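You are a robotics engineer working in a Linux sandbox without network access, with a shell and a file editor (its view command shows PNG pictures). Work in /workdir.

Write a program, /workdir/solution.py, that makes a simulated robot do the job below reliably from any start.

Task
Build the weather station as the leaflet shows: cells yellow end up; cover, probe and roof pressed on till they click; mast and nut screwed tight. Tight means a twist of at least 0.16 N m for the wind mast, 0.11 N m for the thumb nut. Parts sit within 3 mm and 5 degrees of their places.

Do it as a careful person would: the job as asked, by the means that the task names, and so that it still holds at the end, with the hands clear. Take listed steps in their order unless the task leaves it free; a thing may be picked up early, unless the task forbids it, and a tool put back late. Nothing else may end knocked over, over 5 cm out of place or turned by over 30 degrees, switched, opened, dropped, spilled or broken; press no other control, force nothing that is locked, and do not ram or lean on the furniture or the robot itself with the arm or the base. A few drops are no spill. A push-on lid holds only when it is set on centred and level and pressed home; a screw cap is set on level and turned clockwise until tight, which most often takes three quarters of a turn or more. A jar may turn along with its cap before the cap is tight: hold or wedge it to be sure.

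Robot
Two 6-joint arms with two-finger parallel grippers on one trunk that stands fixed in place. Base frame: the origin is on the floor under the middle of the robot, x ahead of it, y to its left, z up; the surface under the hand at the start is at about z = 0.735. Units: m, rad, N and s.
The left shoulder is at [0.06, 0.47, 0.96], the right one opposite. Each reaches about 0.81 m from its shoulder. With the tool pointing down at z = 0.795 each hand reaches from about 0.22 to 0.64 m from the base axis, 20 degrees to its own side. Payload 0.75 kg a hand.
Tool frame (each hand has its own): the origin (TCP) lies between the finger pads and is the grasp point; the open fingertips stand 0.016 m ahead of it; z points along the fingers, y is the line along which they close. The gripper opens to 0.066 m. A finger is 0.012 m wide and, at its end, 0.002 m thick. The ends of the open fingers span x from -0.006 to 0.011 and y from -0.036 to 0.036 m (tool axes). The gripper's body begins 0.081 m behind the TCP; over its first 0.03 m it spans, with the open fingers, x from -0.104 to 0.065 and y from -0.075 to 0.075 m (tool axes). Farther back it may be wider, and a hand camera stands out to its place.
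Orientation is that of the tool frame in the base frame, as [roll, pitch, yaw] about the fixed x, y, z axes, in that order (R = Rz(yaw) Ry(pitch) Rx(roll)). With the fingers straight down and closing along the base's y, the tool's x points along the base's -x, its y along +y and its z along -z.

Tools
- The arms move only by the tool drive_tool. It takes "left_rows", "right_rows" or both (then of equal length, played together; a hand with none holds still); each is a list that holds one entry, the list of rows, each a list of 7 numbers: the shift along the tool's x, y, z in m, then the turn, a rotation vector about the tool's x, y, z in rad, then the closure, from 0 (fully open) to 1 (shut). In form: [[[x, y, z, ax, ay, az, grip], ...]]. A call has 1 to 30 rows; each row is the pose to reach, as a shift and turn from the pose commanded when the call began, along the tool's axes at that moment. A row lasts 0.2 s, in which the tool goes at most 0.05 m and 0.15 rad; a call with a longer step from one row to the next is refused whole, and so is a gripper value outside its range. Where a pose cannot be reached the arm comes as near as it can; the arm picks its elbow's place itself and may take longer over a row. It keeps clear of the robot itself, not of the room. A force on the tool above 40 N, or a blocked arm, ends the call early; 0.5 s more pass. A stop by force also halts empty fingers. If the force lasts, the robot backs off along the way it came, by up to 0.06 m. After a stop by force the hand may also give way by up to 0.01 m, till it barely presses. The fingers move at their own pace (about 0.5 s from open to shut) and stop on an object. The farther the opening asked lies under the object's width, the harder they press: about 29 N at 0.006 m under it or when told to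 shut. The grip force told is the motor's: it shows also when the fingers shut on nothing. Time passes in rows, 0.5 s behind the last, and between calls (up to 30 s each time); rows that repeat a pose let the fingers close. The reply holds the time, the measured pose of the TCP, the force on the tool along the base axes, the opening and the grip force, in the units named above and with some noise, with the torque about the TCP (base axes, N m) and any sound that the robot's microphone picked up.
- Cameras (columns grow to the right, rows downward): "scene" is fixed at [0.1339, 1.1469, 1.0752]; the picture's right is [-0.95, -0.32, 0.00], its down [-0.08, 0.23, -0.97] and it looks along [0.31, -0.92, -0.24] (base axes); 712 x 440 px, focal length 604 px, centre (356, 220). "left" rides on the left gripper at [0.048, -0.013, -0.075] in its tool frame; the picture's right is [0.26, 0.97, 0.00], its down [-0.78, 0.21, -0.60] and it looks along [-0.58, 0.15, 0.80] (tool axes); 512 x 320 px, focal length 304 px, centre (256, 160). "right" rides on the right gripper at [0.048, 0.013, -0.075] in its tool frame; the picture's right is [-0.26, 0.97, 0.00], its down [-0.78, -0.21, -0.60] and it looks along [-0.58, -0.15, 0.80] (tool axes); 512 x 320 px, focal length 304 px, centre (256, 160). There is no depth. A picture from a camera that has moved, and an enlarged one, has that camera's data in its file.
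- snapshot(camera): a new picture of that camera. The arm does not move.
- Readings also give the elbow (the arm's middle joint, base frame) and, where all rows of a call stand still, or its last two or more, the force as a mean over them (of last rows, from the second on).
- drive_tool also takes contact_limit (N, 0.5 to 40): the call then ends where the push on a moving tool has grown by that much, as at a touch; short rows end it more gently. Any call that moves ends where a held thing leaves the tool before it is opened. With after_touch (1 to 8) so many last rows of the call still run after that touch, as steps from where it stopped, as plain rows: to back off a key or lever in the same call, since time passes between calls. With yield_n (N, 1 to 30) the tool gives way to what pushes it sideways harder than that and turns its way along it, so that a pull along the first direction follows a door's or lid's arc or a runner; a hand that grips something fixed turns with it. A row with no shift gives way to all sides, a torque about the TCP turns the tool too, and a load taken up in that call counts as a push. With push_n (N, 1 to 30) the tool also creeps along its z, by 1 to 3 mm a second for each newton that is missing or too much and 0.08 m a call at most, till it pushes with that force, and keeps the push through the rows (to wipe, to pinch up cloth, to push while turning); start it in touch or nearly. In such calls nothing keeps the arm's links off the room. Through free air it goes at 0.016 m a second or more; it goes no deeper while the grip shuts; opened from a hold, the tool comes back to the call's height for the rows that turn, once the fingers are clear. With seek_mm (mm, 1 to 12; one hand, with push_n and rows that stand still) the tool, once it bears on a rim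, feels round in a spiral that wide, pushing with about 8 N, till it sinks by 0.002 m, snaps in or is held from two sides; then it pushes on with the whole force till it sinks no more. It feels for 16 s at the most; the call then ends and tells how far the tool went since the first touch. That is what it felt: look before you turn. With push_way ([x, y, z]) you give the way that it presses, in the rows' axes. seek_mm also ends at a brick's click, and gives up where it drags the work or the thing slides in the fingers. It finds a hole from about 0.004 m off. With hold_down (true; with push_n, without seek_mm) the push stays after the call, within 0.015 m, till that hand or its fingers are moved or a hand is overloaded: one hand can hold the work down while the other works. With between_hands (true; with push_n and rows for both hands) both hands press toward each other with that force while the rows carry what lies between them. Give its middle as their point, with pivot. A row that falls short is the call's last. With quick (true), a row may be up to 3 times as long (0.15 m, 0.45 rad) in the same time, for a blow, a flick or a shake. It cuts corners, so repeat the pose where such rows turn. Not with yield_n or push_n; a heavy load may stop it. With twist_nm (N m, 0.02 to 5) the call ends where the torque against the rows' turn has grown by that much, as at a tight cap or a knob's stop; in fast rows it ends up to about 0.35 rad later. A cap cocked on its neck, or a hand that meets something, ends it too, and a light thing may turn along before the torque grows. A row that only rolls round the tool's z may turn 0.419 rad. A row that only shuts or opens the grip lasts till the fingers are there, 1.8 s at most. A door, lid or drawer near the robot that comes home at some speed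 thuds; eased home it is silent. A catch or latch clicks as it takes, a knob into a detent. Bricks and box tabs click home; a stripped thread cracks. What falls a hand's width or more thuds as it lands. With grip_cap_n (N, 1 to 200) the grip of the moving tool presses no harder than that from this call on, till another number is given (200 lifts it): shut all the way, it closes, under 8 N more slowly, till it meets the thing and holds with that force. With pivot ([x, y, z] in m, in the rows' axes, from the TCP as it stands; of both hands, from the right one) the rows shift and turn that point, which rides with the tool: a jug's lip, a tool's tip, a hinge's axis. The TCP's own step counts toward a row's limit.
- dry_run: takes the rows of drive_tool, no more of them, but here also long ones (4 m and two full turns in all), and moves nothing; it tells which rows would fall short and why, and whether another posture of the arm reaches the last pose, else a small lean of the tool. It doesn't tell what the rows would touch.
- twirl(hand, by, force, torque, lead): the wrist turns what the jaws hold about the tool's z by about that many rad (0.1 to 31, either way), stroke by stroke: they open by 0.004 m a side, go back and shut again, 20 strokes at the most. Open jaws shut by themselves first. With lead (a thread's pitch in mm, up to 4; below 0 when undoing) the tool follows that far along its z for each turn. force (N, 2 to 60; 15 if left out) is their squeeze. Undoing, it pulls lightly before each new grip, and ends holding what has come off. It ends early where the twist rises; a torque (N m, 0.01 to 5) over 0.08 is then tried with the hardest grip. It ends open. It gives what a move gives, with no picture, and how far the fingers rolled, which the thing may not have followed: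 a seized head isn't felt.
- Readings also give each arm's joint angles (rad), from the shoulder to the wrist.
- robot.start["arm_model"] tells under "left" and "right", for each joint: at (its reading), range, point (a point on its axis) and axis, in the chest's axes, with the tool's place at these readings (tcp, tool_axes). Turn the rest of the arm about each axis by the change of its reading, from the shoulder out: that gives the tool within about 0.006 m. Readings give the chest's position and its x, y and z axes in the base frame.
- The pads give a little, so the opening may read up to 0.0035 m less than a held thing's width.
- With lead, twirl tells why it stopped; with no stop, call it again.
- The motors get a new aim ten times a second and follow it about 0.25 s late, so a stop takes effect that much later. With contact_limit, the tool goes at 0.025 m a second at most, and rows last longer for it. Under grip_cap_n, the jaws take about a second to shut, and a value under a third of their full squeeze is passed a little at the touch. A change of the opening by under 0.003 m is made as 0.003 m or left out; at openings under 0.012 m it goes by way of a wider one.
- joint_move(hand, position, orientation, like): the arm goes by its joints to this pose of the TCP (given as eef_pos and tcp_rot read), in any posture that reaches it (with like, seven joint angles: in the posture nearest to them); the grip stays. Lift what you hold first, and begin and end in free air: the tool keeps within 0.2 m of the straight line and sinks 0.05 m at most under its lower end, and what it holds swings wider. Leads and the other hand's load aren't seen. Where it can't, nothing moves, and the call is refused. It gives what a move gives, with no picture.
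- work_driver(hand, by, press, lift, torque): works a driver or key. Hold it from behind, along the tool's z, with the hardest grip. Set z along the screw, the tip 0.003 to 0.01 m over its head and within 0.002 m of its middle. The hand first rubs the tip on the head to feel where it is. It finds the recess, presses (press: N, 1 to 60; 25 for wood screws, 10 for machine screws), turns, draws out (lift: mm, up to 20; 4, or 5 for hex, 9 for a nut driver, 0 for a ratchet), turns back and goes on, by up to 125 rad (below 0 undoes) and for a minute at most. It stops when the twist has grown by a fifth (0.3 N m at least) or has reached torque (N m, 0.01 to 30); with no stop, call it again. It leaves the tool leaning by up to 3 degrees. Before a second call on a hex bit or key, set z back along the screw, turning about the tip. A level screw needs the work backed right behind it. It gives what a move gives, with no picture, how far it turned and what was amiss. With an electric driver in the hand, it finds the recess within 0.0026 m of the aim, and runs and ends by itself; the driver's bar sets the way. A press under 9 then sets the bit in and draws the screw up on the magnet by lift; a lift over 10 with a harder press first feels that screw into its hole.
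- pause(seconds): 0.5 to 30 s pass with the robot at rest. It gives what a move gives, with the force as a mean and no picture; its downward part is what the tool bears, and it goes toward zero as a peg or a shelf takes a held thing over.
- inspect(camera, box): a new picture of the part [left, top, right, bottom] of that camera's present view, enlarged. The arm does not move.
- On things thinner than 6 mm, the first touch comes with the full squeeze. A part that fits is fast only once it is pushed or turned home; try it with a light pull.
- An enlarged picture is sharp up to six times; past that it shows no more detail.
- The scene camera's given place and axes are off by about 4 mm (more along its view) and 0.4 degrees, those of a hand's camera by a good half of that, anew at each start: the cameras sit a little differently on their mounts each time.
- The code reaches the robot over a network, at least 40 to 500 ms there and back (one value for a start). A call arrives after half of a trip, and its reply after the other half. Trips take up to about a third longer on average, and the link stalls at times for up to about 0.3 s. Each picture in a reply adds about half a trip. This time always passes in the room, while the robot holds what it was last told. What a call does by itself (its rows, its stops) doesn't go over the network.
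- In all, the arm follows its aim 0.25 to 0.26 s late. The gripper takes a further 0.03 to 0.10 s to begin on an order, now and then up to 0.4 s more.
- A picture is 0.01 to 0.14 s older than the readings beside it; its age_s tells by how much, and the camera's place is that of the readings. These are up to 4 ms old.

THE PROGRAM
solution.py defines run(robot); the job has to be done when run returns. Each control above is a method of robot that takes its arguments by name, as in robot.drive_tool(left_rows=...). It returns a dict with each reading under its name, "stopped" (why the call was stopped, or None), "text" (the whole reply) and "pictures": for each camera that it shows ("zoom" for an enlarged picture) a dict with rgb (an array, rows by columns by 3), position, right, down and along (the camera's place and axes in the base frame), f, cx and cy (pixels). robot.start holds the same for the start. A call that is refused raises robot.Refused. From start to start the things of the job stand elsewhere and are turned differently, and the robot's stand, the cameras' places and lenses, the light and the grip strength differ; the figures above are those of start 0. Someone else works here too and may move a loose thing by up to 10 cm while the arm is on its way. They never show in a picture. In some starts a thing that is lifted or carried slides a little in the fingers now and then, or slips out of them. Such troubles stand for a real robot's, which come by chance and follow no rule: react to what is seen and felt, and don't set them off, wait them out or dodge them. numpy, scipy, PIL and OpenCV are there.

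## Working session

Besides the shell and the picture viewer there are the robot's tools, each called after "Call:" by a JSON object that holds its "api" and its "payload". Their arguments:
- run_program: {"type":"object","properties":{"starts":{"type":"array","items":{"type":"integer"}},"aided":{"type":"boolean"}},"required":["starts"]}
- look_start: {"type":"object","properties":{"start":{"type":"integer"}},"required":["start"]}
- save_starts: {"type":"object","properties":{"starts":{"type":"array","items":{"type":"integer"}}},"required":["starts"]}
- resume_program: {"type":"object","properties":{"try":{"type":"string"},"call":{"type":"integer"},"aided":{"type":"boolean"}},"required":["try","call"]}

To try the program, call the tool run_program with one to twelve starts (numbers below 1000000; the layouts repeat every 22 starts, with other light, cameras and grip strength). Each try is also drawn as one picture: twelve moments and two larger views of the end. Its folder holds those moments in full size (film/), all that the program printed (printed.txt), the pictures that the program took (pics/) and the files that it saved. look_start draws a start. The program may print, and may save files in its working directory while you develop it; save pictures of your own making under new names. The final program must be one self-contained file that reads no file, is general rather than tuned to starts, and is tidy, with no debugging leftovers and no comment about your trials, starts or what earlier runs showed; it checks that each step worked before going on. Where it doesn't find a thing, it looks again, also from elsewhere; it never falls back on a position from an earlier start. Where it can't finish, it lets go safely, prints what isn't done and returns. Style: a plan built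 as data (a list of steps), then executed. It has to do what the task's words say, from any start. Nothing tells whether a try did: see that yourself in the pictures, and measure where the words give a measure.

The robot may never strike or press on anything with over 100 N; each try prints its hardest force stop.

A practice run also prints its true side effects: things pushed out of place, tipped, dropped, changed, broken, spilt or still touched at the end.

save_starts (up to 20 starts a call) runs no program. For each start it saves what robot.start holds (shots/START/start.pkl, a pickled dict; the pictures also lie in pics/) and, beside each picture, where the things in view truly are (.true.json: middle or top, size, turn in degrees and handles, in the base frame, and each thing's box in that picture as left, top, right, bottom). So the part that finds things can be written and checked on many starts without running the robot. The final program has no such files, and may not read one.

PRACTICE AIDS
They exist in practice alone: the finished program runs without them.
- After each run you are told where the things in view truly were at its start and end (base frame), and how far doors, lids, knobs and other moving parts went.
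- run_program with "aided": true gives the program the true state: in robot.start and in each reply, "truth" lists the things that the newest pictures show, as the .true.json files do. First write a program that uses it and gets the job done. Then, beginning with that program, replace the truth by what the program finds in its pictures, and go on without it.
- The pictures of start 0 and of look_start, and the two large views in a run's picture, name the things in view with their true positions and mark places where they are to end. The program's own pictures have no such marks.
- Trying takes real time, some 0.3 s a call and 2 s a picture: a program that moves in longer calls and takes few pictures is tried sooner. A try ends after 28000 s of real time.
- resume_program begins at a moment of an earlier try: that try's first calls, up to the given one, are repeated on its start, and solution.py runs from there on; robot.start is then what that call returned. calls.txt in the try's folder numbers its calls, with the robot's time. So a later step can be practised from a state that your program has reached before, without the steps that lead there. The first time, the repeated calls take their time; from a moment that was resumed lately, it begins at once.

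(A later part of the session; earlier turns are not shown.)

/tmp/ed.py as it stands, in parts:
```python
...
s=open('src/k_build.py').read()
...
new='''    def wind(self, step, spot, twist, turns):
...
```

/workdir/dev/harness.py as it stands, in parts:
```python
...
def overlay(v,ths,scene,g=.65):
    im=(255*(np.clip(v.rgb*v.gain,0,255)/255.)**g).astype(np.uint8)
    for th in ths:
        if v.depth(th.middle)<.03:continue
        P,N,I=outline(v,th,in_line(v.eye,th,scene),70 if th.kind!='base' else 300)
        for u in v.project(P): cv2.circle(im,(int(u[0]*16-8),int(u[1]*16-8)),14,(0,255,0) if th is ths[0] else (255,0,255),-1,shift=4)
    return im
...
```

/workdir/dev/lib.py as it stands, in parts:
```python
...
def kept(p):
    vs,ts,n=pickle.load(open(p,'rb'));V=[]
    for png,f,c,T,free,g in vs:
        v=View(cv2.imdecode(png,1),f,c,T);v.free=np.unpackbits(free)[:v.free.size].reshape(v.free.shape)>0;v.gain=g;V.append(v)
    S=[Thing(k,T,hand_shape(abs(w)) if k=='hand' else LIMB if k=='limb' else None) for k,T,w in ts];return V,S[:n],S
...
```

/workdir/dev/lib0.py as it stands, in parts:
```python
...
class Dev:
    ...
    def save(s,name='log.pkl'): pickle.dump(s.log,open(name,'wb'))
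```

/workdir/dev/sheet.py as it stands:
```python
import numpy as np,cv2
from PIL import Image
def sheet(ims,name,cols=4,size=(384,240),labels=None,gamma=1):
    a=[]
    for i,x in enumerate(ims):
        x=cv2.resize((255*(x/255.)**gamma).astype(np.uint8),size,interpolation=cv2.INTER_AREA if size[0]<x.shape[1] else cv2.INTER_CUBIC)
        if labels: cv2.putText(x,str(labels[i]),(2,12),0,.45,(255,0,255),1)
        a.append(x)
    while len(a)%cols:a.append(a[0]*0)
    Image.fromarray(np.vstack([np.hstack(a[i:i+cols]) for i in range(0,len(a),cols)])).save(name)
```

View /workdir/pics/a.png

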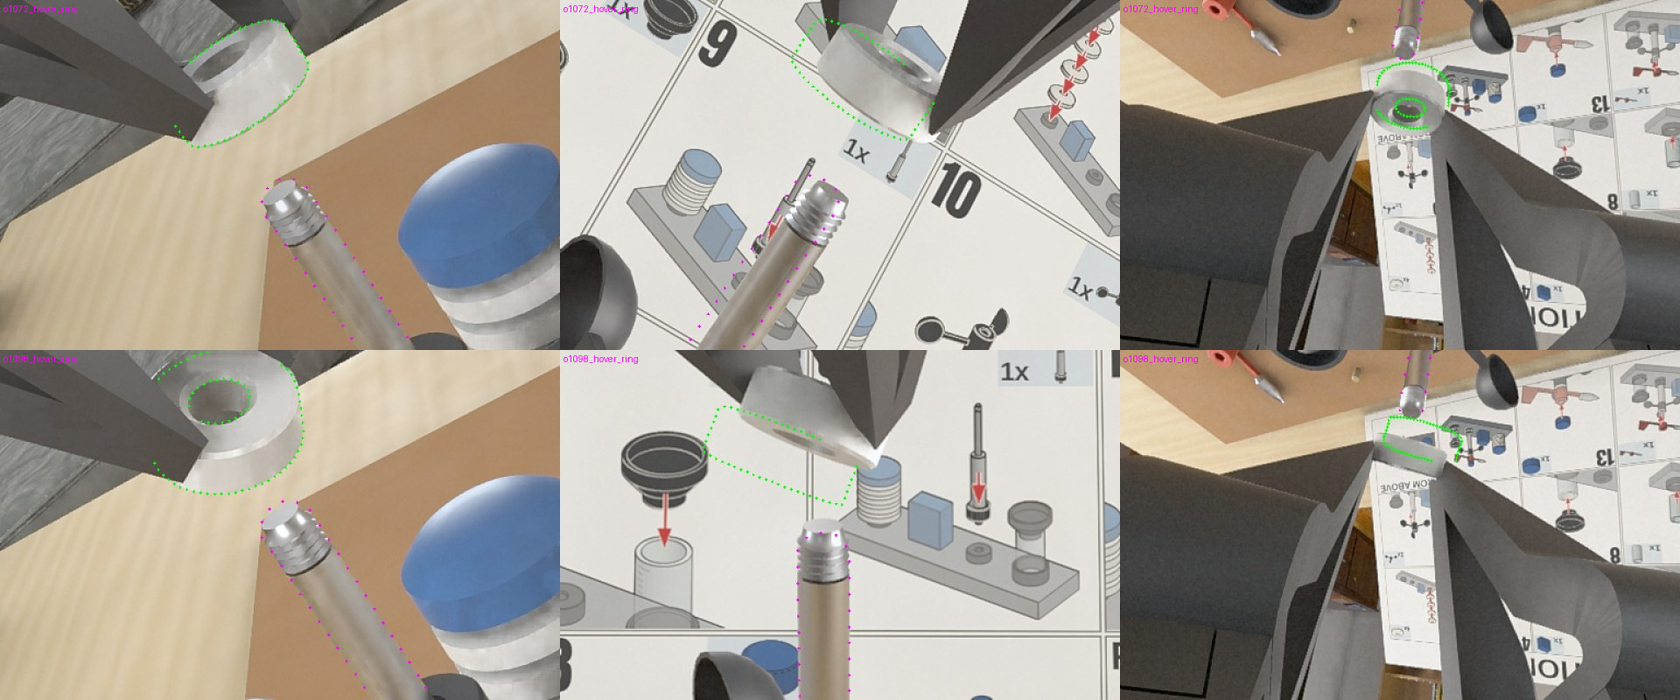

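```bash
cd /workdir && python3 - <<'E'
import glob,re,collections,numpy as np
D=collections.defaultdict(list)
for f in sorted(glob.glob('runs/04[1-7]_*/log.txt')):
    part=None;last=None
    for l in open(f):
        if l.startswith('#### step'): part=l.split()[-1]
        if l.startswith('measure'):
            m=re.match(r'measure \(([\d.]+), (\d+)\) ([\d.]+)',l)
            last=[float(m.group(3)),None,f[5:-8]];D[part].append(last)
        if l.startswith('lowered') and last: last[1]=l.strip()
for k,v in D.items():
    c=np.array([x[0] for x in v]);print(k,len(c),np.round(np.percentile(c,[0,5,10,25,50,90]),2))
    for x in sorted(v,key=lambda x:x[0])[:4]:print('    ',x)
E
cat src/c_fit.py
```

```text
probe 60 [0.75 0.77 0.8  0.83 0.86 0.89]
     [0.75, 'lowered True True [-0.6 -0.6  0.6]', '043_start63']
     [0.76, 'lowered True True [-0.9 -1.1  0.2]', '046_start100']
     [0.77, 'lowered True True [-1.  -1.4  0.9]', '044_start78']
     [0.77, 'lowered True True [-1.4 -0.4  0.5]', '047_start96']
4 3 [0.68 0.68 0.68 0.69 0.7  0.74]
     [0.68, 'lowered True False [ 0.6 -1.4  0.5]', '041_start32']
     [0.7, 'lowered True False [-1.5 -1.2  1.1]', '041_start30']
     [0.75, 'lowered True False [0.1 0.6 0.5]', '041_start28']
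8 3 [0.77 0.78 0.79 0.82 0.88 0.91]
     [0.77, 'lowered True True [-1.6 -1.6 -1.2]', '041_start32']
     [0.88, 'lowered True True [-0.6 -1.2 -0.1]', '041_start28']
     [0.92, 'lowered True True [-1.6 -2.7 -0.4]', '041_start30']
roof 54 [0.51 0.61 0.7  0.74 0.8  0.9 ]
     [0.51, 'lowered True True [ 0.3 -0.2 -0.5]', '046_start79']
     [0.59, 'lowered True True [-1.2 -0.9 -0.8]', '043_start63']
     [0.6, 'lowered True True [-1.4 -0.   0.1]', '042_start34']
     [0.62, 'lowered True True [-0.2 -0.5 -1.1]', '046_start97']
cell 102 [0.48 0.55 0.56 0.62 0.68 0.76]
     [0.48, 'lowered True False [ 0.1  0.2 -0.1]', '043_start57']
     [0.48, 'lowered True False [-0.3  0.5  0.7]', '044_start83']
     [0.5, 'lowered True False [ 0.9  0.6 -0. ]', '043_start63']
     [0.53, 'lowered True False [0.6 0.3 0.4]', '044_start69']
cover 65 [0.49 0.59 0.63 0.67 0.7  0.79]
     [0.49, 'lowered True False [ 5.  -2.5 29.4]', '047_start90']
     [0.55, 'lowered False False [ 0.   1.  50.2]', '043_start61']
     [0.58, 'lowered False False [ 0.4  1.2 49.9]', '043_start61']
     [0.59, 'lowered False False [ 0.1  0.7 49.5]', '043_start61']
louvre 184 [0.4  0.51 0.54 0.61 0.67 0.78]
     [0.4, 'lowered True False [-1.2  0.9 -0.4]', '047_start102']
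     [0.43, 'lowered True False [0.5 0.5 0.2]', '044_start82']
     [0.44, 'lowered True False [ 0.5  1.6 -0.2]', '043_start58']
     [0.44, 'lowered True False [0.4 0.  2.7]', '047_start103']
tube 46 [0.4  0.66 0.68 0.74 0.78 0.84]
     [0.4, 'lowered True False [-1.1  0.6  1.8]', '043_start62']
     [0.6, 'lowered True False [-0.8 -1.   1.1]', '046_start97']
     [0.66, 'lowered True False [-0.3  0.2  0.6]', '043_start60']
     [0.66, 'lowered True False [1.  1.1 1. ]', '047_start89']
funnel 88 [0.44 0.53 0.59 0.67 0.72 0.81]
     [0.44, 'lowered False False [0.  0.8 9.5]', '043_start62']
     [0.44, None, '047_start101']
     [0.48, 'lowered False False [ 0.8  1.8 10.1]', '047_start101']
     [0.51, 'lowered True False [-0.8  1.1 -0.6]', '044_start81']
mast 53 [0.36 0.66 0.66 0.72 0.77 0.84]
     [0.36, None, '044_start68']
     [0.63, 'lowered True False [-0.9  0.4  5.9]', '043_start63']
     [0.65, 'lowered True False [-0.1  0.2  5.6]', '045_start1']
     [0.66, 'lowered False False [-1.2  0.3  8.2]', '045_start1']
rotor 44 [0.42 0.45 0.47 0.54 0.62 0.72]
     [0.42, 'lowered False False [-0.6  0.7 72.2]', '047_start91']
     [0.43, 'lowered True False [-0.3  0.3 -0.1]', '044_start78']
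     [0.45, 'lowered False False [ 0.3 -0.2 71.9]', '046_start106']
     [0.45, 'lowered True False [-1.2  0.5 -0. ]', '046_start71']
ring 62 [0.14 0.2  0.23 0.3  0.36 0.56]
     [0.14, None, '044_start81']
     [0.15, None, '047_start94']
     [0.18, None, '047_start101']
     [0.2, None, '047_start94']
vane 46 [0.22 0.51 0.52 0.56 0.62 0.74]
     [0.22, 'lowered True False [ 1.2  0.7 -0.7]', '043_start60']
     [0.35, 'lowered True False [ 0.2  0.8 -0.3]', '044_start78']
     [0.51, 'lowered False False [-0.2  0.4 33.3]', '046_start105']
     [0.51, 'lowered True False [-0.6  1.8 -1.3]', '046_start105']
nut 44 [0.48 0.6  0.65 0.7  0.77 0.85]
     [0.48, 'lowered True False [0.1 0.2 8.1]', '047_start103']
     [0.58, 'lowered True False [-1.1  0.9  8.1]', '044_start84']
     [0.59, 'lowered True False [-0.8  0.6  7.8]', '046_start74']
     [0.64, None, '043_start59']


# ------------------------------------------------------- pictures and fitting

FIXED = 1e-6        # the spread of what a fit is to leave as it is


def sigmoid(x):
    return 0.5 + 0.5 * np.tanh(0.5 * x)


def likeness(rgb, colour):
    """How much balanced pixels look like a colour of the kit, from 0 to 1."""
    r, g, b = np.moveaxis(np.log(rgb + 6.0), -1, 0)
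    light, warm = np.log(rgb.mean(-1) + 6.0), r - b
    if colour == "blue":
        return sigmoid((-warm - 0.35) / 0.09)
    if colour == "red":
        return sigmoid((r - g - 0.60) / 0.07)
    if colour == "yellow":
        return sigmoid((g - b - 0.58) / 0.07) * sigmoid((0.42 - (r - g)) / 0.05)
    if colour == "mat":
        return sigmoid((r - g - 0.23) / 0.02) * sigmoid((0.5 - (r - g)) / 0.04) * sigmoid((warm - 0.5) / 0.05)
    if colour == "black":
        return sigmoid((math.log(68) - light) / 0.16) * sigmoid((0.5 - warm) / 0.1)
    if colour == "glossy black":
        return sigmoid((math.log(150) - light - 0.9 * np.abs(warm)) / 0.14) * sigmoid((0.55 - warm) / 0.07)
    if colour == "shade":
        return np.full(light.shape, 0.6)
    plain = sigmoid((0.21 - warm) / 0.05) * sigmoid((warm + 0.4) / 0.06)
    if colour == "white":
        return plain * sigmoid((light - math.log(115)) / 0.2)
    return plain * sigmoid((light - math.log(66)) / 0.16)


def contrast_cues(rgb, colour):
    """Measures that fall by about 1 where a part of this colour gives way to its background."""
    r, g, b = np.moveaxis(np.log(rgb + 6.0), -1, 0)
    light, warm = np.log(rgb.mean(-1) + 6.0), r - b
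    return np.array({"blue": [-warm / 0.3], "red": [(r - g) / 0.25], "yellow": [(g - b) / 0.25],
                     "black": [-(light + 0.6 * warm) / 0.5], "shade": [-light / 0.25],
                     "white": [-abs(warm) / 0.15, light / 0.4], "grey": [-abs(warm) / 0.2, light / 0.7],
                     "mat": [(r - g) / 0.12, -light / 0.4]}[colour])


class View:
    """A picture with its camera's pose, and the mask of what no hand hides."""

    def __init__(self, rgb, f, centre, T, arm=None, q=None):
        self.rgb, self.f, self.centre, self.T = np.asarray(rgb), f, np.asarray(centre, float), T
        self.arm, self.q = arm, q
        self.size = np.array(self.rgb.shape[1::-1])
        self.free = np.ones(self.rgb.shape[:2], bool)
        self.gain = np.ones(3, np.float32)

    @property
    def eye(self):
        return self.T[:3, 3]

    def project(self, points):
        local = (np.asarray(points) - self.T[:3, 3]) @ self.T[:3, :3]
        return local[..., :2] / np.maximum(local[..., 2:], 0.004) * self.f + self.centre

    def rays(self, pixels):
        return np.c_[(pixels - self.centre) / self.f, np.ones(len(pixels))] @ self.T[:3, :3].T

    def depth(self, points):
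        return (np.asarray(points) - self.T[:3, 3]) @ self.T[:3, 2]

    def may_show(self, thing):
        depth = self.depth(thing.middle)
        return depth > 0.03 and (np.abs(self.project(thing.middle) - self.size / 2)
                                 < self.size / 2 + 1.3 * thing.shape.radius * self.f / depth).all()

    def shows(self, pixels):
        """Whether pixels lie in the picture, clear of the hands."""
        inside = ((pixels >= 1) & (pixels < self.size - 1)).all(-1)
        u, v = np.moveaxis(np.clip(pixels, 0, self.size - 1).astype(int), -1, 0)
        return inside & self.free[v, u]

    def colours(self, pixels):
        """The balanced colours at a two-dimensional array of pixels."""
        return cv2.remap(self.rgb, (pixels - 0.5).astype(np.float32), None, cv2.INTER_LINEAR,
                         borderMode=cv2.BORDER_REPLICATE) * self.gain

    def cover(self, point_sets, grow=0):
        """The mask of the pixels that these convex point sets cover."""
        mask = np.zeros(self.free.shape, np.uint8)
        for points in point_sets:
            if self.depth(points).max() > 0.01:
                corners = np.clip(self.project(points) - 0.5, -30000, 30000) * 16
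                cv2.fillConvexPoly(mask, cv2.convexHull(corners.astype(np.int32)), 1, shift=4)
        if grow:
            return cv2.distanceTransform(1 - mask, cv2.DIST_L2, 3) <= grow
        return mask > 0


def in_line(eye, thing, others):
    """The (piece, pose) pairs of other things that show close to this thing, as seen from a point."""
    sight, found = thing.middle - eye, []

    def close(middle, radius):
        offset = middle - eye
        angle = math.acos(max(-1.0, min(1.0, unit(offset) @ unit(sight))))
        return angle < 1.1 * (radius / norm(offset) + thing.shape.radius / norm(sight))

    def carries_camera(other):
        return other.kind == "hand" and other.shape.distance(apply(inv(other.T), eye)) < 12 * MM

    for other in others:
        if other is not thing and close(other.middle, other.shape.radius) and not carries_camera(other):
            found += [(p, other.T) for p in other.shape.solids if close(apply(other.T, p.middle), p.radius)]
    return found


def outline(view, thing, around, count=90):
    """Points on the thing's visible contours: places, outward normals, piece numbers."""
    eye, shape, found = view.eye, thing.shape, []
    spacing = np.clip(6 * shape.radius * view.f / view.depth(thing.middle) / count, 2, 14)
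    for number, piece in enumerate(shape.pieces):
        points = apply(thing.T, piece.points)
        if piece.facing is not None and unit(eye - points[0]) @ thing.T[:3, :3] @ piece.facing < 0.3:
            continue
        pixels = view.project(points)
        first = cv2.convexHull(pixels.astype(np.float32), returnPoints=False)[:, 0]
        second = np.roll(first, -1)
        sides = pixels[second] - pixels[first]
        lengths = np.linalg.norm(sides, axis=1) + 1e-9
        ends = np.cumsum(lengths)
        along = np.arange(spacing / 2, ends[-1], spacing)
        k = np.searchsorted(ends, along)
        share = (1 - (ends[k] - along) / lengths[k])[:, None]
        found.append(np.c_[points[first[k]] * (1 - share) + points[second[k]] * share,
                           sides[k][:, ::-1] * [1, -1] / lengths[k, None], np.full(len(k), number)])
    found = np.vstack(found)
    found = found[view.shows(view.project(found[:, :3]))]
    places, normals, numbers = found[:, :3], found[:, 3:5], found[:, 5].astype(int)
    colours = np.array([p.colour for p in shape.pieces])[numbers]
    depth = view.depth(places)
    rays = view.rays(view.project(places) + normals * np.maximum(1.0, 0.3 * MM * view.f / depth)[:, None])
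    visible = np.ones(len(places), bool)
    for piece, T in [(p, thing.T) for p in shape.solids] + around:
        entry = piece.entry((eye - T[:3, 3]) @ T[:3, :3], rays @ T[:3, :3])
        visible &= (entry > depth - 1.5 * MM) & ~(np.isfinite(entry) & (colours == piece.colour))
    return places[visible], normals[visible], numbers[visible]


def edge_profiles(view, pixels, normals, colours, reach):
    """Samples along each normal: offsets in pixels, the picture's slope, and the strength of edges of that colour."""
    step, side = max(0.5, reach / 12), 4
    count = math.ceil(reach / step) + side + 1
    offsets = np.arange(-count, count + 1) * step
    line = pixels[:, None] + offsets[None, :, None] * normals[:, None]
    across = normals[:, None, ::-1] * [1, -1] * step
    rgb = sum(view.colours(line + k * across) for k in (-1.5, 0, 1.5)) / 3
    level = np.sqrt(rgb + 8.0)
    level = np.concatenate([level, 1.5 * (level[..., :1] - level[..., 2:])], -1)
    slope = np.linalg.norm(ndimage.gaussian_filter1d(level, 1.0, axis=1, order=1), axis=2)
    fitting = np.full(slope.shape, 0.6)
    for colour in set(colours) - {"steel"}:
        smooth = ndimage.uniform_filter1d(rgb[colours == colour], 3, axis=1)
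        cue, like = contrast_cues(smooth, colour), likeness(smooth, colour)
        drop = (np.roll(cue, side - 1, 2) - np.roll(cue, 1 - side, 2)).max(0).clip(0, 1)
        fitting[colours == colour] = drop * (0.35 + 0.65 * np.roll(like, side - 1, 1)) \
            * (1 - 0.7 * np.roll(like, 1 - side, 1))
    peak = (slope >= np.roll(slope, 1, 1)) & (slope >= np.roll(slope, -1, 1)) & (np.abs(offsets) <= reach)
    clear = ndimage.minimum_filter1d(view.shows(line), 2 * side - 1, axis=1)
    return offsets, slope, slope / (slope + 0.25) * fitting * peak * clear


def find_edges(view, pixels, normals, colours, reach):
    """Searches along each normal for the edge of that colour: offsets in pixels, and weights."""
    offsets, slope, strength = edge_profiles(view, pixels, normals, colours, reach)
    best = np.argmax(strength * np.exp(-0.5 * (offsets / reach) ** 2), 1).clip(1, len(offsets) - 2)
    rows = np.arange(len(best))
    a, b, c = (slope[rows, best + k] for k in (-1, 0, 1))
    fine = np.clip(0.5 * (a - c) / np.minimum(a - 2 * b + c, -1e-6), -0.5, 0.5)
    weight = strength[rows, best]
    return offsets[best] + fine * (offsets[1] - offsets[0]), np.where(weight > 0.08, weight, 0.0)


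def contours(view, thing, scene):
    """A thing's contour points in a picture: places, normals, colours, and the pixels to a metre there."""
    places, normals, numbers = outline(view, thing, in_line(view.eye, thing, scene))
    colours = np.array([p.colour for p in thing.shape.pieces])[numbers]
    return places, normals, colours, view.f / view.depth(thing.middle)


def rough_slip(view, things, scene, reach):
    """The shift of a whole picture, in metres, that lays these things' contours best on its edges."""
    steps = np.linspace(-reach, reach, 31)
    slips = np.array([slip for slip in itertools.product(steps, steps) if norm(slip) <= reach])
    votes = np.ones(len(slips))
    for places, normals, colours, scale in (contours(view, thing, scene) for thing in things if view.may_show(thing)):
        if len(places) >= 4:
            offsets, _, strength = edge_profiles(view, view.project(places), normals, colours, reach * scale)
            strength = ndimage.gaussian_filter1d(strength, 0.8 * MM * scale / (offsets[1] - offsets[0]), axis=1)
            votes += sum(np.interp(slips @ normal * scale, offsets, row) for normal, row in zip(normals, strength))
    return slips[np.argmax(votes * (1 - 0.25 * (slips ** 2).sum(1) / reach ** 2))]


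def belief(thing, shift=FIXED, turn=FIXED, axes=np.eye(3)):
    """A prior for fit(): the present pose, with its spread along and about the given axes."""
    frame = np.kron(np.eye(2), axes)
    spread = np.r_[np.broadcast_to(shift, 3), np.broadcast_to(turn, 3)]
    return thing.T.copy(), frame @ np.diag(spread ** -2.0) @ frame.T


def fit(beliefs, views, scene=(), reaches=(3, 2, 1.2, 0.8), wobble=0.4 * MM, riders=(), roam=0.0):
    """Moves things until their contours lie on the pictures' edges.

    `beliefs` maps each thing to its prior, `reaches` are the search widths in mm,
    and each picture may shift as a whole by about `wobble`.  The `riders` move with
    the first thing and lend it their contours.  Returns, for each thing, the share
    of its contour points that found an edge, and their number.

    With `roam`, each picture's shift is first sought that far, and it keeps its shift afterwards.
    """
    things = list(beliefs)
    scene = things + [t for t in scene if t not in beliefs]
    members = list(enumerate(things)) + [(0, rider) for rider in riders]
    size, slips = 6 * len(things) + 2 * len(views), np.zeros((len(views), 2))
    if roam:
        slips += [rough_slip(view, things + list(riders), scene, roam) for view in views]
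    for reach in np.array(reaches) * MM:
        terms = []
        for (i, thing), (j, view) in itertools.product(members, enumerate(views)):
            if not view.may_show(thing):
                continue
            places, normals, colours, scale = contours(view, thing, scene)
            if len(places) < 4:
                continue
            pixels, wide = view.project(places), max(reach * scale, 1.6)
            offsets, weights = find_edges(view, pixels + slips[j] * scale, normals, colours, wide)
            back = np.c_[normals, -((pixels - view.centre) * normals).sum(1) / view.f] @ view.T[:3, :3].T
            back *= (view.f / view.depth(places))[:, None]
            J = np.zeros((len(places), size))
            J[:, 6 * i:6 * i + 6] = np.c_[back, np.cross(places - things[i].middle, back)]
            J[:, size - 2 * len(views) + 2 * j:][:, :2] = normals * scale
            noise = math.hypot(0.3, 0.08 * MM * scale) * math.sqrt(max(1.0, len(places) / 12))
            terms.append((i, J, offsets, weights / noise ** 2, max(0.25 * wide, 0.6), scale))
        H0, g0 = np.zeros((size, size)), np.zeros(size)
        for i, thing in enumerate(things):
            T, stiffness = beliefs[thing]
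            centre = pose(thing.shape.middle)
            H0[6 * i:6 * i + 6, 6 * i:6 * i + 6] = stiffness
            g0[6 * i:6 * i + 6] = stiffness @ difference(thing.T @ centre, T @ centre)
        rest = np.arange(6 * len(things), size)
        H0[rest, rest], g0[rest] = wobble ** -2, -slips.ravel() * wobble ** -2
        step = np.zeros(size)
        for soft in (4, 2, 1, 1, 1):
            H, g = H0.copy(), g0.copy()
            for _, J, offsets, weights, width, _ in terms:
                w = weights / (1 + ((offsets - J @ step) / (soft * width)) ** 2) ** 2
                H, g = H + J.T * w @ J, g + J.T * w @ offsets
            step = np.linalg.solve(H, g)
        for i, thing in members[::-1]:
            thing.T = shifted(turned(thing.T, step[6 * i + 3:6 * i + 6], things[i].middle), step[6 * i:6 * i + 3])
        slips += step[rest].reshape(-1, 2)
    for view, slip in zip(views, slips) if roam else ():
        view.T = view.T @ pose((*-slip, 0))
    support = {}
    for i, thing in enumerate(things):
        hits = [(weights > 0) & (np.abs(offsets - J @ step) < max(0.9, 0.45 * MM * scale))
                for k, J, offsets, weights, _, scale in terms if k == i]
        hits = np.concatenate(hits) if hits else np.zeros(1, bool)
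        support[thing] = float(hits.mean()), int(hits.sum())
    return support
```

```bash
cd /workdir && for f in runs/04[2-7]_*/log.txt; do awk -v n=${f:5:-8} '/#### step/{p=($NF=="ring")} p&&/^measure/{s=s" | m "$4" "$9" "$10" "$11" "$12} p&&/^lowered/{s=s" L "$2" "$NF} p&&/^check/{s=s" C "$3} p&&/TROUBLE/{s=s" T"} END{if(s)print n, substr(s,1,200)}' $f; done; grep -n '"ring"' src/b_shapes.py; sed -n '/^def colouring/,/^$/p' src/e_search.py
```

```text
043_start48  | m 0.44 [ 0. -1.2 0.2]mm L True -0.3] C 0.59
043_start49  | m 0.46 [ 1.1 1.6 -0.7]mm L True -1.9] C 0.71
043_start52  | m 0.58 [-0.7 0.5 1.7]mm [-0. L True 0.5] C 0.74
043_start57  | m 0.48 [-1.1 -0.8 0.3]mm [ L True 0.8] C 0.72
043_start58  | m 0.33 [1. 0.5 0.3]mm [ L True -0.3] C 0.56
043_start59  | m 0.42 [-0.3 -0.1 0.8]mm [ L True -0.1] C 0.78
043_start60  | m 0.44 [-0.5 1.2 -0.5]mm [-0.1 L True -0.9] C 0.63
043_start61  | m 0.24 [ 2.4 -0.9 -1.4]mm L False 40.6] | m 0.32 [-4.5 2. 1.1]mm [ | m 0.39 [ 3.2 2.1 -2.1]mm L True 0.3] C 0.57
043_start63  | m 0.32 [ 5.8 -3.9 -1.7]mm L False 41.5] | m 0.28 [-0.8 1. 1.9]mm [-0.9 L False 40.6] | m 0.28 [-1.2 2.2 0. ]mm L True -0.6] C 0.46
044_start66  | m 0.53 [-1. 1. 2.1]mm [ L True 0.2] C 0.71
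044_start67  T | m 0.23 [-1.1 1.5 0.6]mm [ L True -0.1] C 0.75
044_start68  | m 0.62 [ 0.2 0.6 -0.2]mm L True -1.2] C 0.71
044_start69  | m 0.56 [-2.1 -1.3 0.3]mm [ L True 0.6] C 0.66
044_start72  | m 0.38 [-0.3 0.2 0. ]mm L True ] C 0.73
044_start73  | m 0.32 [-0.3 -1.3 0.5]mm [ L True 0.1] C 0.66
044_start75  | m 0.36 [-1.3 0.3 1. ]mm L True 0.9] C 0.69
044_start78  | m 0.59 [-1.3 -1. -1.8]mm [ L True 0.8] C 0.75
044_start81  | m 0.14 [-2.4 -1.6 0.9]mm [ T | m 0.31 [-0.8 0.5 3.2]mm [-0.1 L True 0.2] C 0.63
044_start82  | m 0.43 [-1.3 0.3 -0.9]mm [ L True 1.4] C 0.67
044_start83  | m 0.46 [-0.6 -1. -0.8]mm [ L True -0.9] C 0.64
044_start84  | m 0.62 [-0.6 0.7 1.3]mm [ L True -0.1] C 0.65
046_start100  | m 0.44 [-1.1 1.3 1.6]mm [ L True 0.2] C 0.65
046_start105  | m 0.28 [ 2.2 -1.3 -1.5]mm L False 41.9] | m 0.42 [-2.7 2.5 0.5]mm [ L True 1.3] C 0.66
046_start106  | m 0.60 [-0.9 1.6 1.7]mm [0.3 L True -1.4] C 0.74
046_start70  | m 0.31 [-0.6 0.7 0.5]mm [ | m 0.23 [ 1.9 -0.4 1.6]mm L True -1.5] C 0.68
046_start71  | m 0.34 [-1. 0.4 -1.2]mm [ L True 1.4] C 0.82
046_start74  | m 0.35 [ 2.5 -1.1 -3.2]mm L False 42.3] | m 0.44 [-3.4 2.6 1.3]mm [-0.1 L True -0.5] C 0.69
046_start76  | m 0.56 [-1.9 1.7 4.7]mm [ L True -0.6] C 0.67
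046_start77  | m 0.52 [1. 0.5 0. ]mm L True ] C 0.70
046_start79  | m 0.32 [-0.5 0.2 0.7]mm [ L True -1.4] C 0.66
046_start85  | m 0.46 [-1.8 0.6 -2.9]mm [ L True 0.6] C 0.68
046_start97  | m 0.54 [ 0.4 0.3 -0.2]mm L True -0.4] C 0.69
047_start101  | m 0.38 [ 1.4 -2.5 -1.2]mm L False 40.3] | m 0.42 [-2.1 2.2 2.8]mm [ | m 0.18 [-4.8 -0.9 -0.9]mm [ | m 0.24 [-5.4 -1.4 -1.4]mm [ | m 0.37 [3.1 3. 1.3]mm [-0.9 L True ] C 0.70
047_start102  T | m 0.39 [ 3.9 0.7 -0.9]mm L True ] C 0.69
047_start103  | m 0.31 [-1.1 -0.3 -1.8]mm [ L True 1.1] C 0.61
047_start104  | m 0.33 [-0.8 -1.3 0.1]mm [ L True 0.2] C 0.74
047_start88  | m 0.40 [-0.8 2.5 2.5]mm [ L True -0.4] C 0.76
047_start89  | m 0.24 [-0.8 -1.1 2.2]mm [-0.5 L True 34.5] | m 0.36 [ 4.7 2.1 -2.5]mm T T T T T T T T T T T T
047_start90  | m 0.22 [ 4.8 2.3 -6. | m 0.23 [-3.8 -0.2 5.8]mm [ L True -1.6] C 0.61
047_start91  | m 0.43 [-0.5 0.3 1.1]mm [ L True -1.6] C 0.71
047_start94  | m 0.41 [ 2.5 -2.1 -2.8]mm L False 41.6] | m 0.23 [-0. 1.5 -0.7]mm [-0.1 L False 41.3] | m 0.15 [ 0.2 2.5 -1.4]mm | m 0.30 [ 0.9 -0.9 -1.4]mm L True 36.8] | m 0.20 [-3.1 1.2 -0.6]mm [ | m 0.30 [-5.8
047_start95  | m 0.43 [-0.5 2.2 1.3]mm [ L True -0.4] C 0.64
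121:    "ring": Shape(lathe("white", (11.1, 0), (11.1, 6.6), (10.6, 7.1)), hole(4.4, 7.1)),
def colouring(thing, views, scene, unseen=0.0):
    """How well the pixels that a thing would cover have its colours, from 0 to 1."""
    shares = {}
    for view in views:
        eye, around = view.eye, in_line(view.eye, thing, scene)
        corners = view.project(apply(thing.T, thing.shape.points))
        pixels = np.dstack(np.meshgrid(*np.linspace(corners.min(0), corners.max(0), 22).T)).reshape(-1, 2)
        pixels = pixels[view.shows(pixels)]
        if len(pixels) == 0:
            continue
        pieces, rays = [(p, thing.T) for p in thing.shape.solids] + around, view.rays(pixels)
        entries = np.array([p.entry((eye - T[:3, 3]) @ T[:3, :3], rays @ T[:3, :3]) for p, T in pieces])
        front, rgb = np.where(np.isfinite(entries.min(0)), entries.argmin(0), -1), view.colours(pixels[None])[0]
        for k, piece in enumerate(thing.shape.solids):
            if piece.colour != "steel":
                shares.setdefault(piece.finish, []).extend(likeness(rgb[front == k], piece.finish))
    means = [np.mean(share) for share in shares.values() if len(share) > 8]
    return float(np.prod(means)) ** (1 / len(means)) if means else unseen
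```

```bash
cd /workdir && python3 - <<'E'
import glob
from PIL import Image,ImageDraw
fs=[]
for r in ['044_start81','047_start94','047_start101','046_start71','044_start69','046_start97','046_start105','044_start83']:
    fs+=sorted(glob.glob(f'runs/{r}/o*hover_ring.jpg'))[:1]
W=900;H=W*400//1920
out=Image.new('RGB',(2*W,H*((len(fs)+1)//2)))
for i,f in enumerate(fs):
    a=Image.open(f).resize((W,H),Image.LANCZOS);ImageDraw.Draw(a).text((4,4),f[5:-4],fill=(255,0,255));out.paste(a,(i%2*W,i//2*H))
out.save('pics/a.png')
E
```

```text
(no output)
```

View /workdir/pics/a.png

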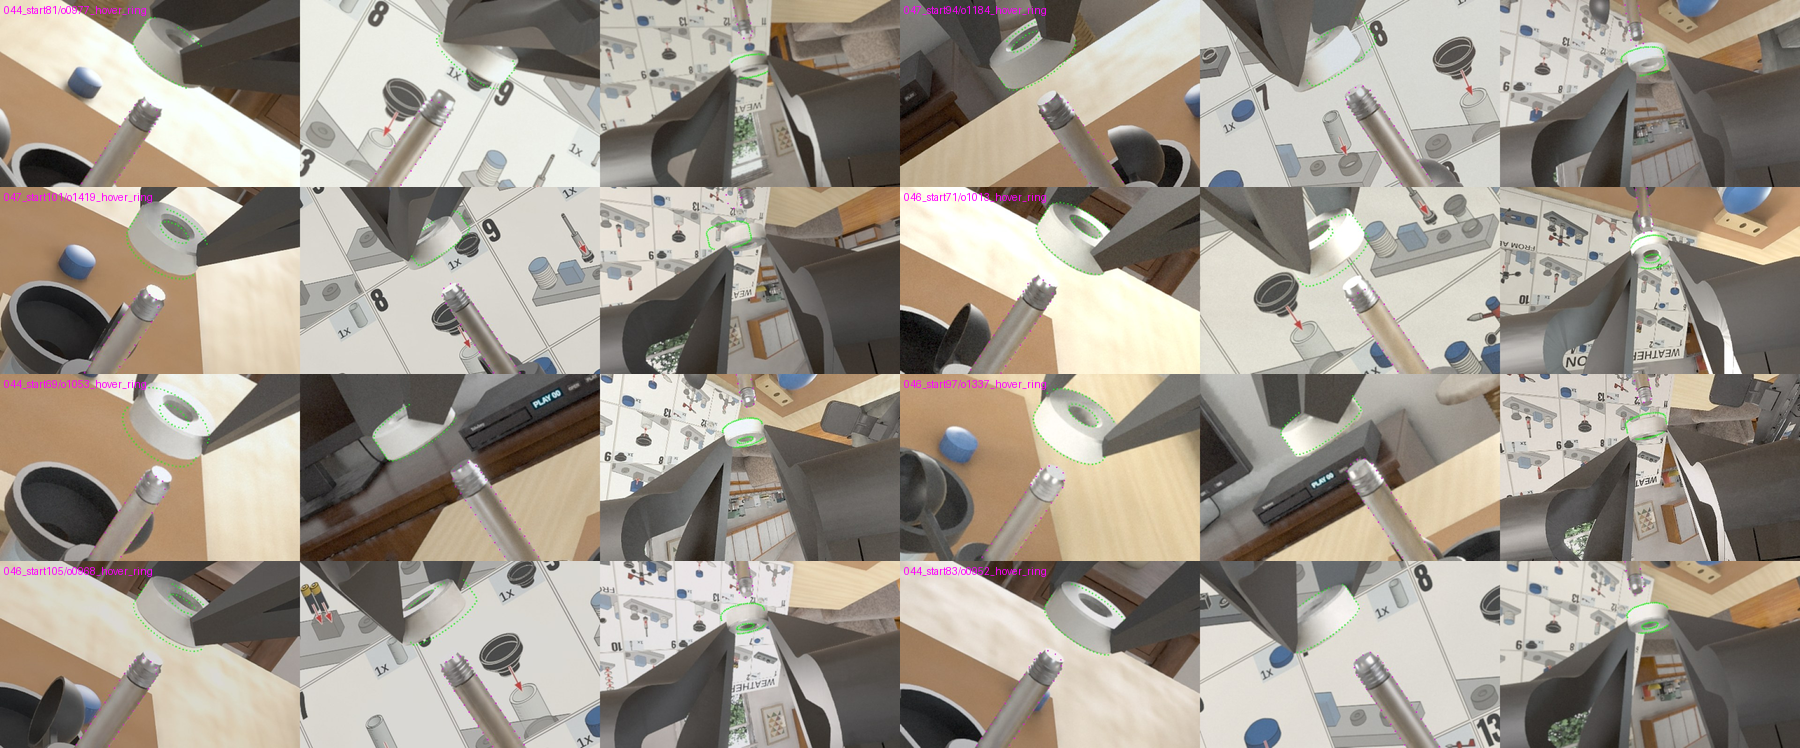

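```bash
cd /workdir && sed -n 1,175p src/b_shapes.py; cat dev/lib.py; sed -n '/^def keep/,/^def /p' dev/harness.py
```

```text
# -------------------------------------------------------------------- shapes

class Piece:
    """A convex solid, or (with `facing`) a flat mark seen from that side only.  Its finish ends with its colour."""

    def __init__(self, points, finish, facing=None):
        self.points, self.facing = np.asarray(points, float), facing
        self.finish, self.colour = finish, finish.split()[-1]
        self.middle = (self.points.min(0) + self.points.max(0)) / 2
        self.radius = np.linalg.norm(self.points - self.middle, axis=1).max()
        if facing is None:
            self.hull = ConvexHull(self.points)
            self.planes = np.unique(np.round(self.hull.equations, 6), axis=0)

    def entry(self, origin, rays):
        """How far along each ray the solid begins; infinite where the ray misses it."""
        slope = rays @ self.planes[:, :3].T
        slope[np.abs(slope) < 1e-12] = 1e-12
        depth = -(self.planes[:, :3] @ origin + self.planes[:, 3]) / slope
        near, far = np.where(slope < 0, depth, 0).max(1), np.where(slope > 0, depth, np.inf).min(1)
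        return np.where(near < far, near, np.inf)

    def distance(self, points):
        return (points @ self.planes[:, :3].T + self.planes[:, 3]).max(-1)

    def skin(self, spacing):
        """Points spread over the surface."""
        points = []
        for a, b, c in self.points[self.hull.simplices]:
            n, m = (math.ceil(norm(side) / spacing) + 1 for side in (b - a, c - a))
            u, v = np.meshgrid(np.linspace(0, 1, n), np.linspace(0, 1, m))
            inside = u + v <= 1 + 1e-9
            points.append(a + np.outer(u[inside], b - a) + np.outer(v[inside], c - a))
        points = np.vstack(points)
        return points[np.unique(np.round(points / spacing), axis=0, return_index=True)[1]]


def circle(radius, z, sides=40):
    a = np.linspace(0, 2 * math.pi, sides, endpoint=False)
    return np.c_[radius * np.cos(a), radius * np.sin(a), np.full(sides, z)]


def lathe(colour, *profile, at=(0, 0, 0), axes=np.eye(3), sides=40):
    """A turned piece from (radius, height) pairs; all in mm."""
    return Piece((np.vstack([circle(r, z, sides) for r, z in profile]) @ axes.T + at) * MM, colour)


def block(colour, xs, ys, zs, axes=np.eye(3)):
    return Piece(np.array(list(itertools.product(xs, ys, zs))) @ axes.T * MM, colour)


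def loft(colour, *layers):
    """A piece through rectangles, each given as (height, x range, y range) in mm."""
    return Piece(np.array([(x, y, z) for z, xs, ys in layers for x in xs for y in ys]) * MM, colour)


def rounded(colour, half_x, half_y, corner, *profile):
    """A box with round corners from (inset, height) pairs in mm."""
    rings = [circle(corner - inset, z, 16) @ rot_z(11.25 * DEG) for inset, z in profile]
    return Piece(np.vstack([c + np.sign(c) * [half_x - corner, half_y - corner, 0] for c in rings]) * MM, colour)


def hole(radius, z, at=(0, 0, 0), facing=1):
    return Piece((circle(radius, z, 24) + at) * MM, "shade", facing * UP)


class Shape:
    def __init__(self, *pieces):
        self.pieces = pieces
        self.solids = [p for p in pieces if p.facing is None]
        self.points = np.vstack([p.points for p in self.solids])
        self.middle = (self.points.min(0) + self.points.max(0)) / 2
        self.radius = np.linalg.norm(self.points - self.middle, axis=1).max()
        self.height = self.points[:, 2].max()

    def skin(self):
        return np.vstack([p.skin(3 * MM if p.radius < 0.1 else p.radius / 25) for p in self.solids])

    def distance(self, points):
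        """How far points lie outside the shape (rather too little); below zero inside."""
        return np.min([p.distance(points) for p in self.solids], 0)


def rotor_pieces():
    yield from (lathe("black", (10.75, 0), (10.75, 29)), hole(4.1, 29))
    cup = [(13.25 * math.cos(a), 13.25 * math.sin(a) - 1.45) for a in np.radians([0, 20, 40, 60, 78])]
    for A in (rot_z(k * 120 * DEG) for k in range(3)):
        yield block("black", (9, 39), (-1.3, 1.3), (11.3, 15.7), A)
        yield lathe("black", *cup, at=A @ [50, 0, 13.55], axes=A @ rot_x(90 * DEG), sides=20)


def vane_pieces():
    fin = ((-50.6, 1.9), (-50.6, 11.6), (-68.2, 39.5), (-88, 39.5), (-82, 1.9))
    return (lathe("red", (10.85, 0), (10.85, 23.2)), hole(4.1, 23.2),
            block("red", (-50.6, 42.3), (-2, 2), (2, 7.2)),
            lathe("steel", (2.2, 42.3), (4.5, 46.5), (4.5, 59.4), (0.5, 77.7),
                  at=(0, 0, 4.6), axes=rot_y(90 * DEG), sides=16),
            Piece(np.array([(x, y, z) for x, z in fin for y in (-1, 1)]) * MM, "red"))


# The sockets' places along the base, in mm.
TEMP, HOLDER, WIND, RAIN, CELL_STEP = -110, -35, 35, 110, 9.27

# Each shape stands upright on its origin.
SHAPES = {
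    "cell": Shape(lathe("glossy black", (7, 0), (7, 35)), lathe("yellow", (7, 35), (7, 47.6))),
    "cover": Shape(rounded("blue", 23.3, 14, 1.8, (0, 0), (0, 52.7), (1.4, 54.2))),
    "probe": Shape(lathe("red", (6.8, 10), (6.8, 70), (5.3, 72)), lathe("steel", (2.8, 0), (2.8, 10), sides=20)),
    "louvre": Shape(lathe("white", (26.1, 0), (26.1, 8.2), (11.2, 13.1)), hole(7.5, 13.1)),
    "roof": Shape(lathe("blue", (26, 0), (26, 11), (20, 16), (11, 18.3), (2, 19))),
    "tube": Shape(lathe("grey", (17, 0), (17, 70))),
    "funnel": Shape(lathe("black", (12.2, 0), (12.9, 1), (12.9, 10.7)),
                    lathe("black", (16.9, 10.7), (25.8, 21.5), (25.8, 31.2))),
    "mast": Shape(lathe("black", (13.8, 10), (13.8, 26)), lathe("steel", (9, 26), (9, 98.3)),
                  lathe("steel", (3.9, 98.3), (3.9, 168), (2.7, 170)),
                  lathe("steel", (2.3, 0), (3, 0.8), (3, 10), sides=20)),
    "rotor": Shape(*rotor_pieces()),
    "ring": Shape(lathe("white", (11.1, 0), (11.1, 6.6), (10.6, 7.1)), hole(4.4, 7.1)),
    "vane": Shape(*vane_pieces()),
    "nut": Shape(lathe("blue", (13.1, 0), (13.1, 13.6), (10, 15.8))),
    "base": Shape(rounded("grey", 150, 42.4, 4, (0, 0), (0, 24), (2, 26)),
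                  lathe("black", (14.8, 26), (14.8, 37.5), at=(TEMP, 0, 0)), hole(3, 37.5, (TEMP, 0, 0)),
                  block("black", (HOLDER - 19.5, HOLDER + 19.5), (-10.3, 10.3), (26, 60)),
                  hole(7.25, 60, (HOLDER - CELL_STEP, 0, 0)), hole(7.25, 60, (HOLDER + CELL_STEP, 0, 0)),
                  lathe("black", (14.8, 26), (14.8, 37.5), at=(WIND, 0, 0)), hole(3.9, 37.5, (WIND, 0, 0)),
                  lathe("black", (21.4, 26), (21.4, 43.5), at=(RAIN, 0, 0))),
    # The mat and what belongs to it share one origin, under the base's middle.
    "mat": Shape(block("mat", (-430, 430), (-150, 150), (-9, 0))),
    "rack": Shape(block("wood", (-337, -193), (71, 109), (0, 19))),
    "stand": Shape(block("wood", (208, 242), (-17, 17), (0, 15))),
    "peg": Shape(lathe("wood", (3.5, 0), (3.5, 14), at=(171, 105, 0), sides=8)),
    "leaflet": Shape(loft("paper", (-9, (-235, 235), (168, 337)), (270, (-235, 235), (329, 337)))),
}
MAT_THICKNESS = 9 * MM
# Parts that may stand in a holder on the mat: the holder, and the part's place there in mm.
HOMES = {"probe": ("rack", (-215, 90, 6)), "mast": ("stand", (225, 0, 5)), "vane": ("peg", (171, 105, 0))}
HOLDERS = [holder for holder, _ in HOMES.values()]

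FINGER_TIP = ((16, (-1.1, 8.8), (0, 1.7)), (-44, (-21.8, 20.6), (5.4, 28.5)))
FINGER_ROOT = ((-41, (-20, 20), (5, 27)), (-48, (-22, 28), (5, 31)), (-56, (-24, 31), (5.5, 34)),
               (-66, (-24, 30), (6, 37)), (-82, (-22, 20), (7, 42)))
HAND_BODY = (block("black", (-20, 22), (-75, 75), (-112, -80)),
             block("black", (-35, 35), (-35, 35), (-235, -105)),
             loft("black", (-85, (-104, -60), (-23, 23)), (-140, (-112, -20), (-23, 23))),
             loft("black", (-70, (40, 66), (-30, 30)), (-100, (20, 66), (-30, 30))))
LIMB = Shape(block("black", (-36, 36), (-36, 36), (-30, 330)))


def fingers(colour, width, *lofts):
    """Both fingers' pieces at an opening in mm."""
    return [loft(colour, *[(z, xs, [side * (y + width / 2) for y in ys]) for z, xs, ys in layers])
            for layers in lofts for side in (1, -1)]


@functools.cache
def hand_shape(width):
    """The gripper in its tool frame at an opening in whole mm."""
    return Shape(*fingers("black", width, FINGER_TIP, FINGER_ROOT), *HAND_BODY)


class Thing:
    """A shape at a pose T."""

    def __init__(self, kind, T, shape=None):
        self.kind, self.T, self.shape = kind, T, shape or SHAPES[kind]

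    @property
    def middle(self):
        return apply(self.T, self.shape.middle)

    def at(self, T):
        return Thing(self.kind, T, self.shape)
import sys,glob,pickle,time;sys.path.insert(0,'dev')
from PIL import ImageDraw
from sheet import *
for f in sorted(glob.glob('src/*.py')):exec(compile(open(f).read(),f,'exec'))
exec(compile(open('dev/harness.py').read(),'harness','exec'))
def draw(v,ths,scene=None,g=.6): return overlay(v,ths,scene or ths,g)
def kind_of(t): return t['name'].split()[-1]
def load(p): return restore(pickle.load(open(p,'rb')),None)
def layout(st):
    b=load('runs/013_start1/ck83.pkl')
    if st in(1,3): return load(f'runs/013_start{st}/ck83.pkl')
    V,m,bs,tr=pickle.load(open(f'dev/v{st}.pkl','rb'));b.mat.T=m;b.base.T=bs
    for f in b.fixtures:f.T=m
    b.loose=[Thing(k,T) for k,T in pickle.load(open(f'dev/f{st}.pkl','rb'))];return b
def kept(p):
    vs,ts,n=pickle.load(open(p,'rb'));V=[]
    for png,f,c,T,free,g in vs:
        v=View(cv2.imdecode(png,1),f,c,T);v.free=np.unpackbits(free)[:v.free.size].reshape(v.free.shape)>0;v.gain=g;V.append(v)
    S=[Thing(k,T,hand_shape(abs(w)) if k=='hand' else LIMB if k=='limb' else None) for k,T,w in ts];return V,S[:n],S
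class A:pass
def stream(p):
    with open(p,'rb') as f:
        while f.peek(1):yield pickle.load(f)
def keep(tag,views,ths,scene):
    ims=[cv2.resize(overlay(v,ths,scene),(640,400),interpolation=cv2.INTER_AREA) for v in views]
    Image.fromarray(np.hstack(ims)).save(f'o{PX.n:04d}_{tag}.jpg',quality=88)
    pickle.dump(([(cv2.imencode('.png',v.rgb)[1],v.f,v.centre,v.T,np.packbits(v.free),v.gain) for v in views],[(t.kind,t.T,round(t.shape.solids[0].points[:,1].min()*2e3) if t.kind=='hand' else None) for t in ths+[t for t in scene if t not in ths]],len(ths)),open(f'o{PX.n:04d}_{tag}.pkl','wb'))
def begin(robot):
```

```bash
cd /workdir && export OMP_NUM_THREADS=1 OPENBLAS_NUM_THREADS=1; sed -n '/^def overlay/,/^def keep/p' dev/harness.py; cat > dev/e32.py <<'E'
exec(open('dev/lib.py').read())
fs=[]
for r in ['047_start89','044_start81','047_start94','047_start101','046_start71','044_start69']:
    fs+=sorted(glob.glob(f'runs/{r}/o*hover_ring.pkl'))[:1]
rows=[]
for f in fs:
    V,(t,h),S=kept(f);hand=[s for s in S if s.kind=='hand'][0]
    rows.append(np.hstack([cv2.resize(overlay(v,[t,hand],S),(450,281),interpolation=cv2.INTER_AREA) for v in V[:2]]))
Image.fromarray(np.vstack([np.hstack(rows[i:i+2]) for i in range(0,6,2)])).save('pics/a.png')
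E
python3 dev/e32.py
```

```text
def overlay(v,ths,scene,g=.65):
    im=(255*(np.clip(v.rgb*v.gain,0,255)/255.)**g).astype(np.uint8)
    for th in ths:
        if v.depth(th.middle)<.03:continue
        P,N,I=outline(v,th,in_line(v.eye,th,scene),70 if th.kind!='base' else 300)
        for u in v.project(P): cv2.circle(im,(int(u[0]*16-8),int(u[1]*16-8)),14,(0,255,0) if th is ths[0] else (255,0,255),-1,shift=4)
    return im
def keep(tag,views,ths,scene):
```

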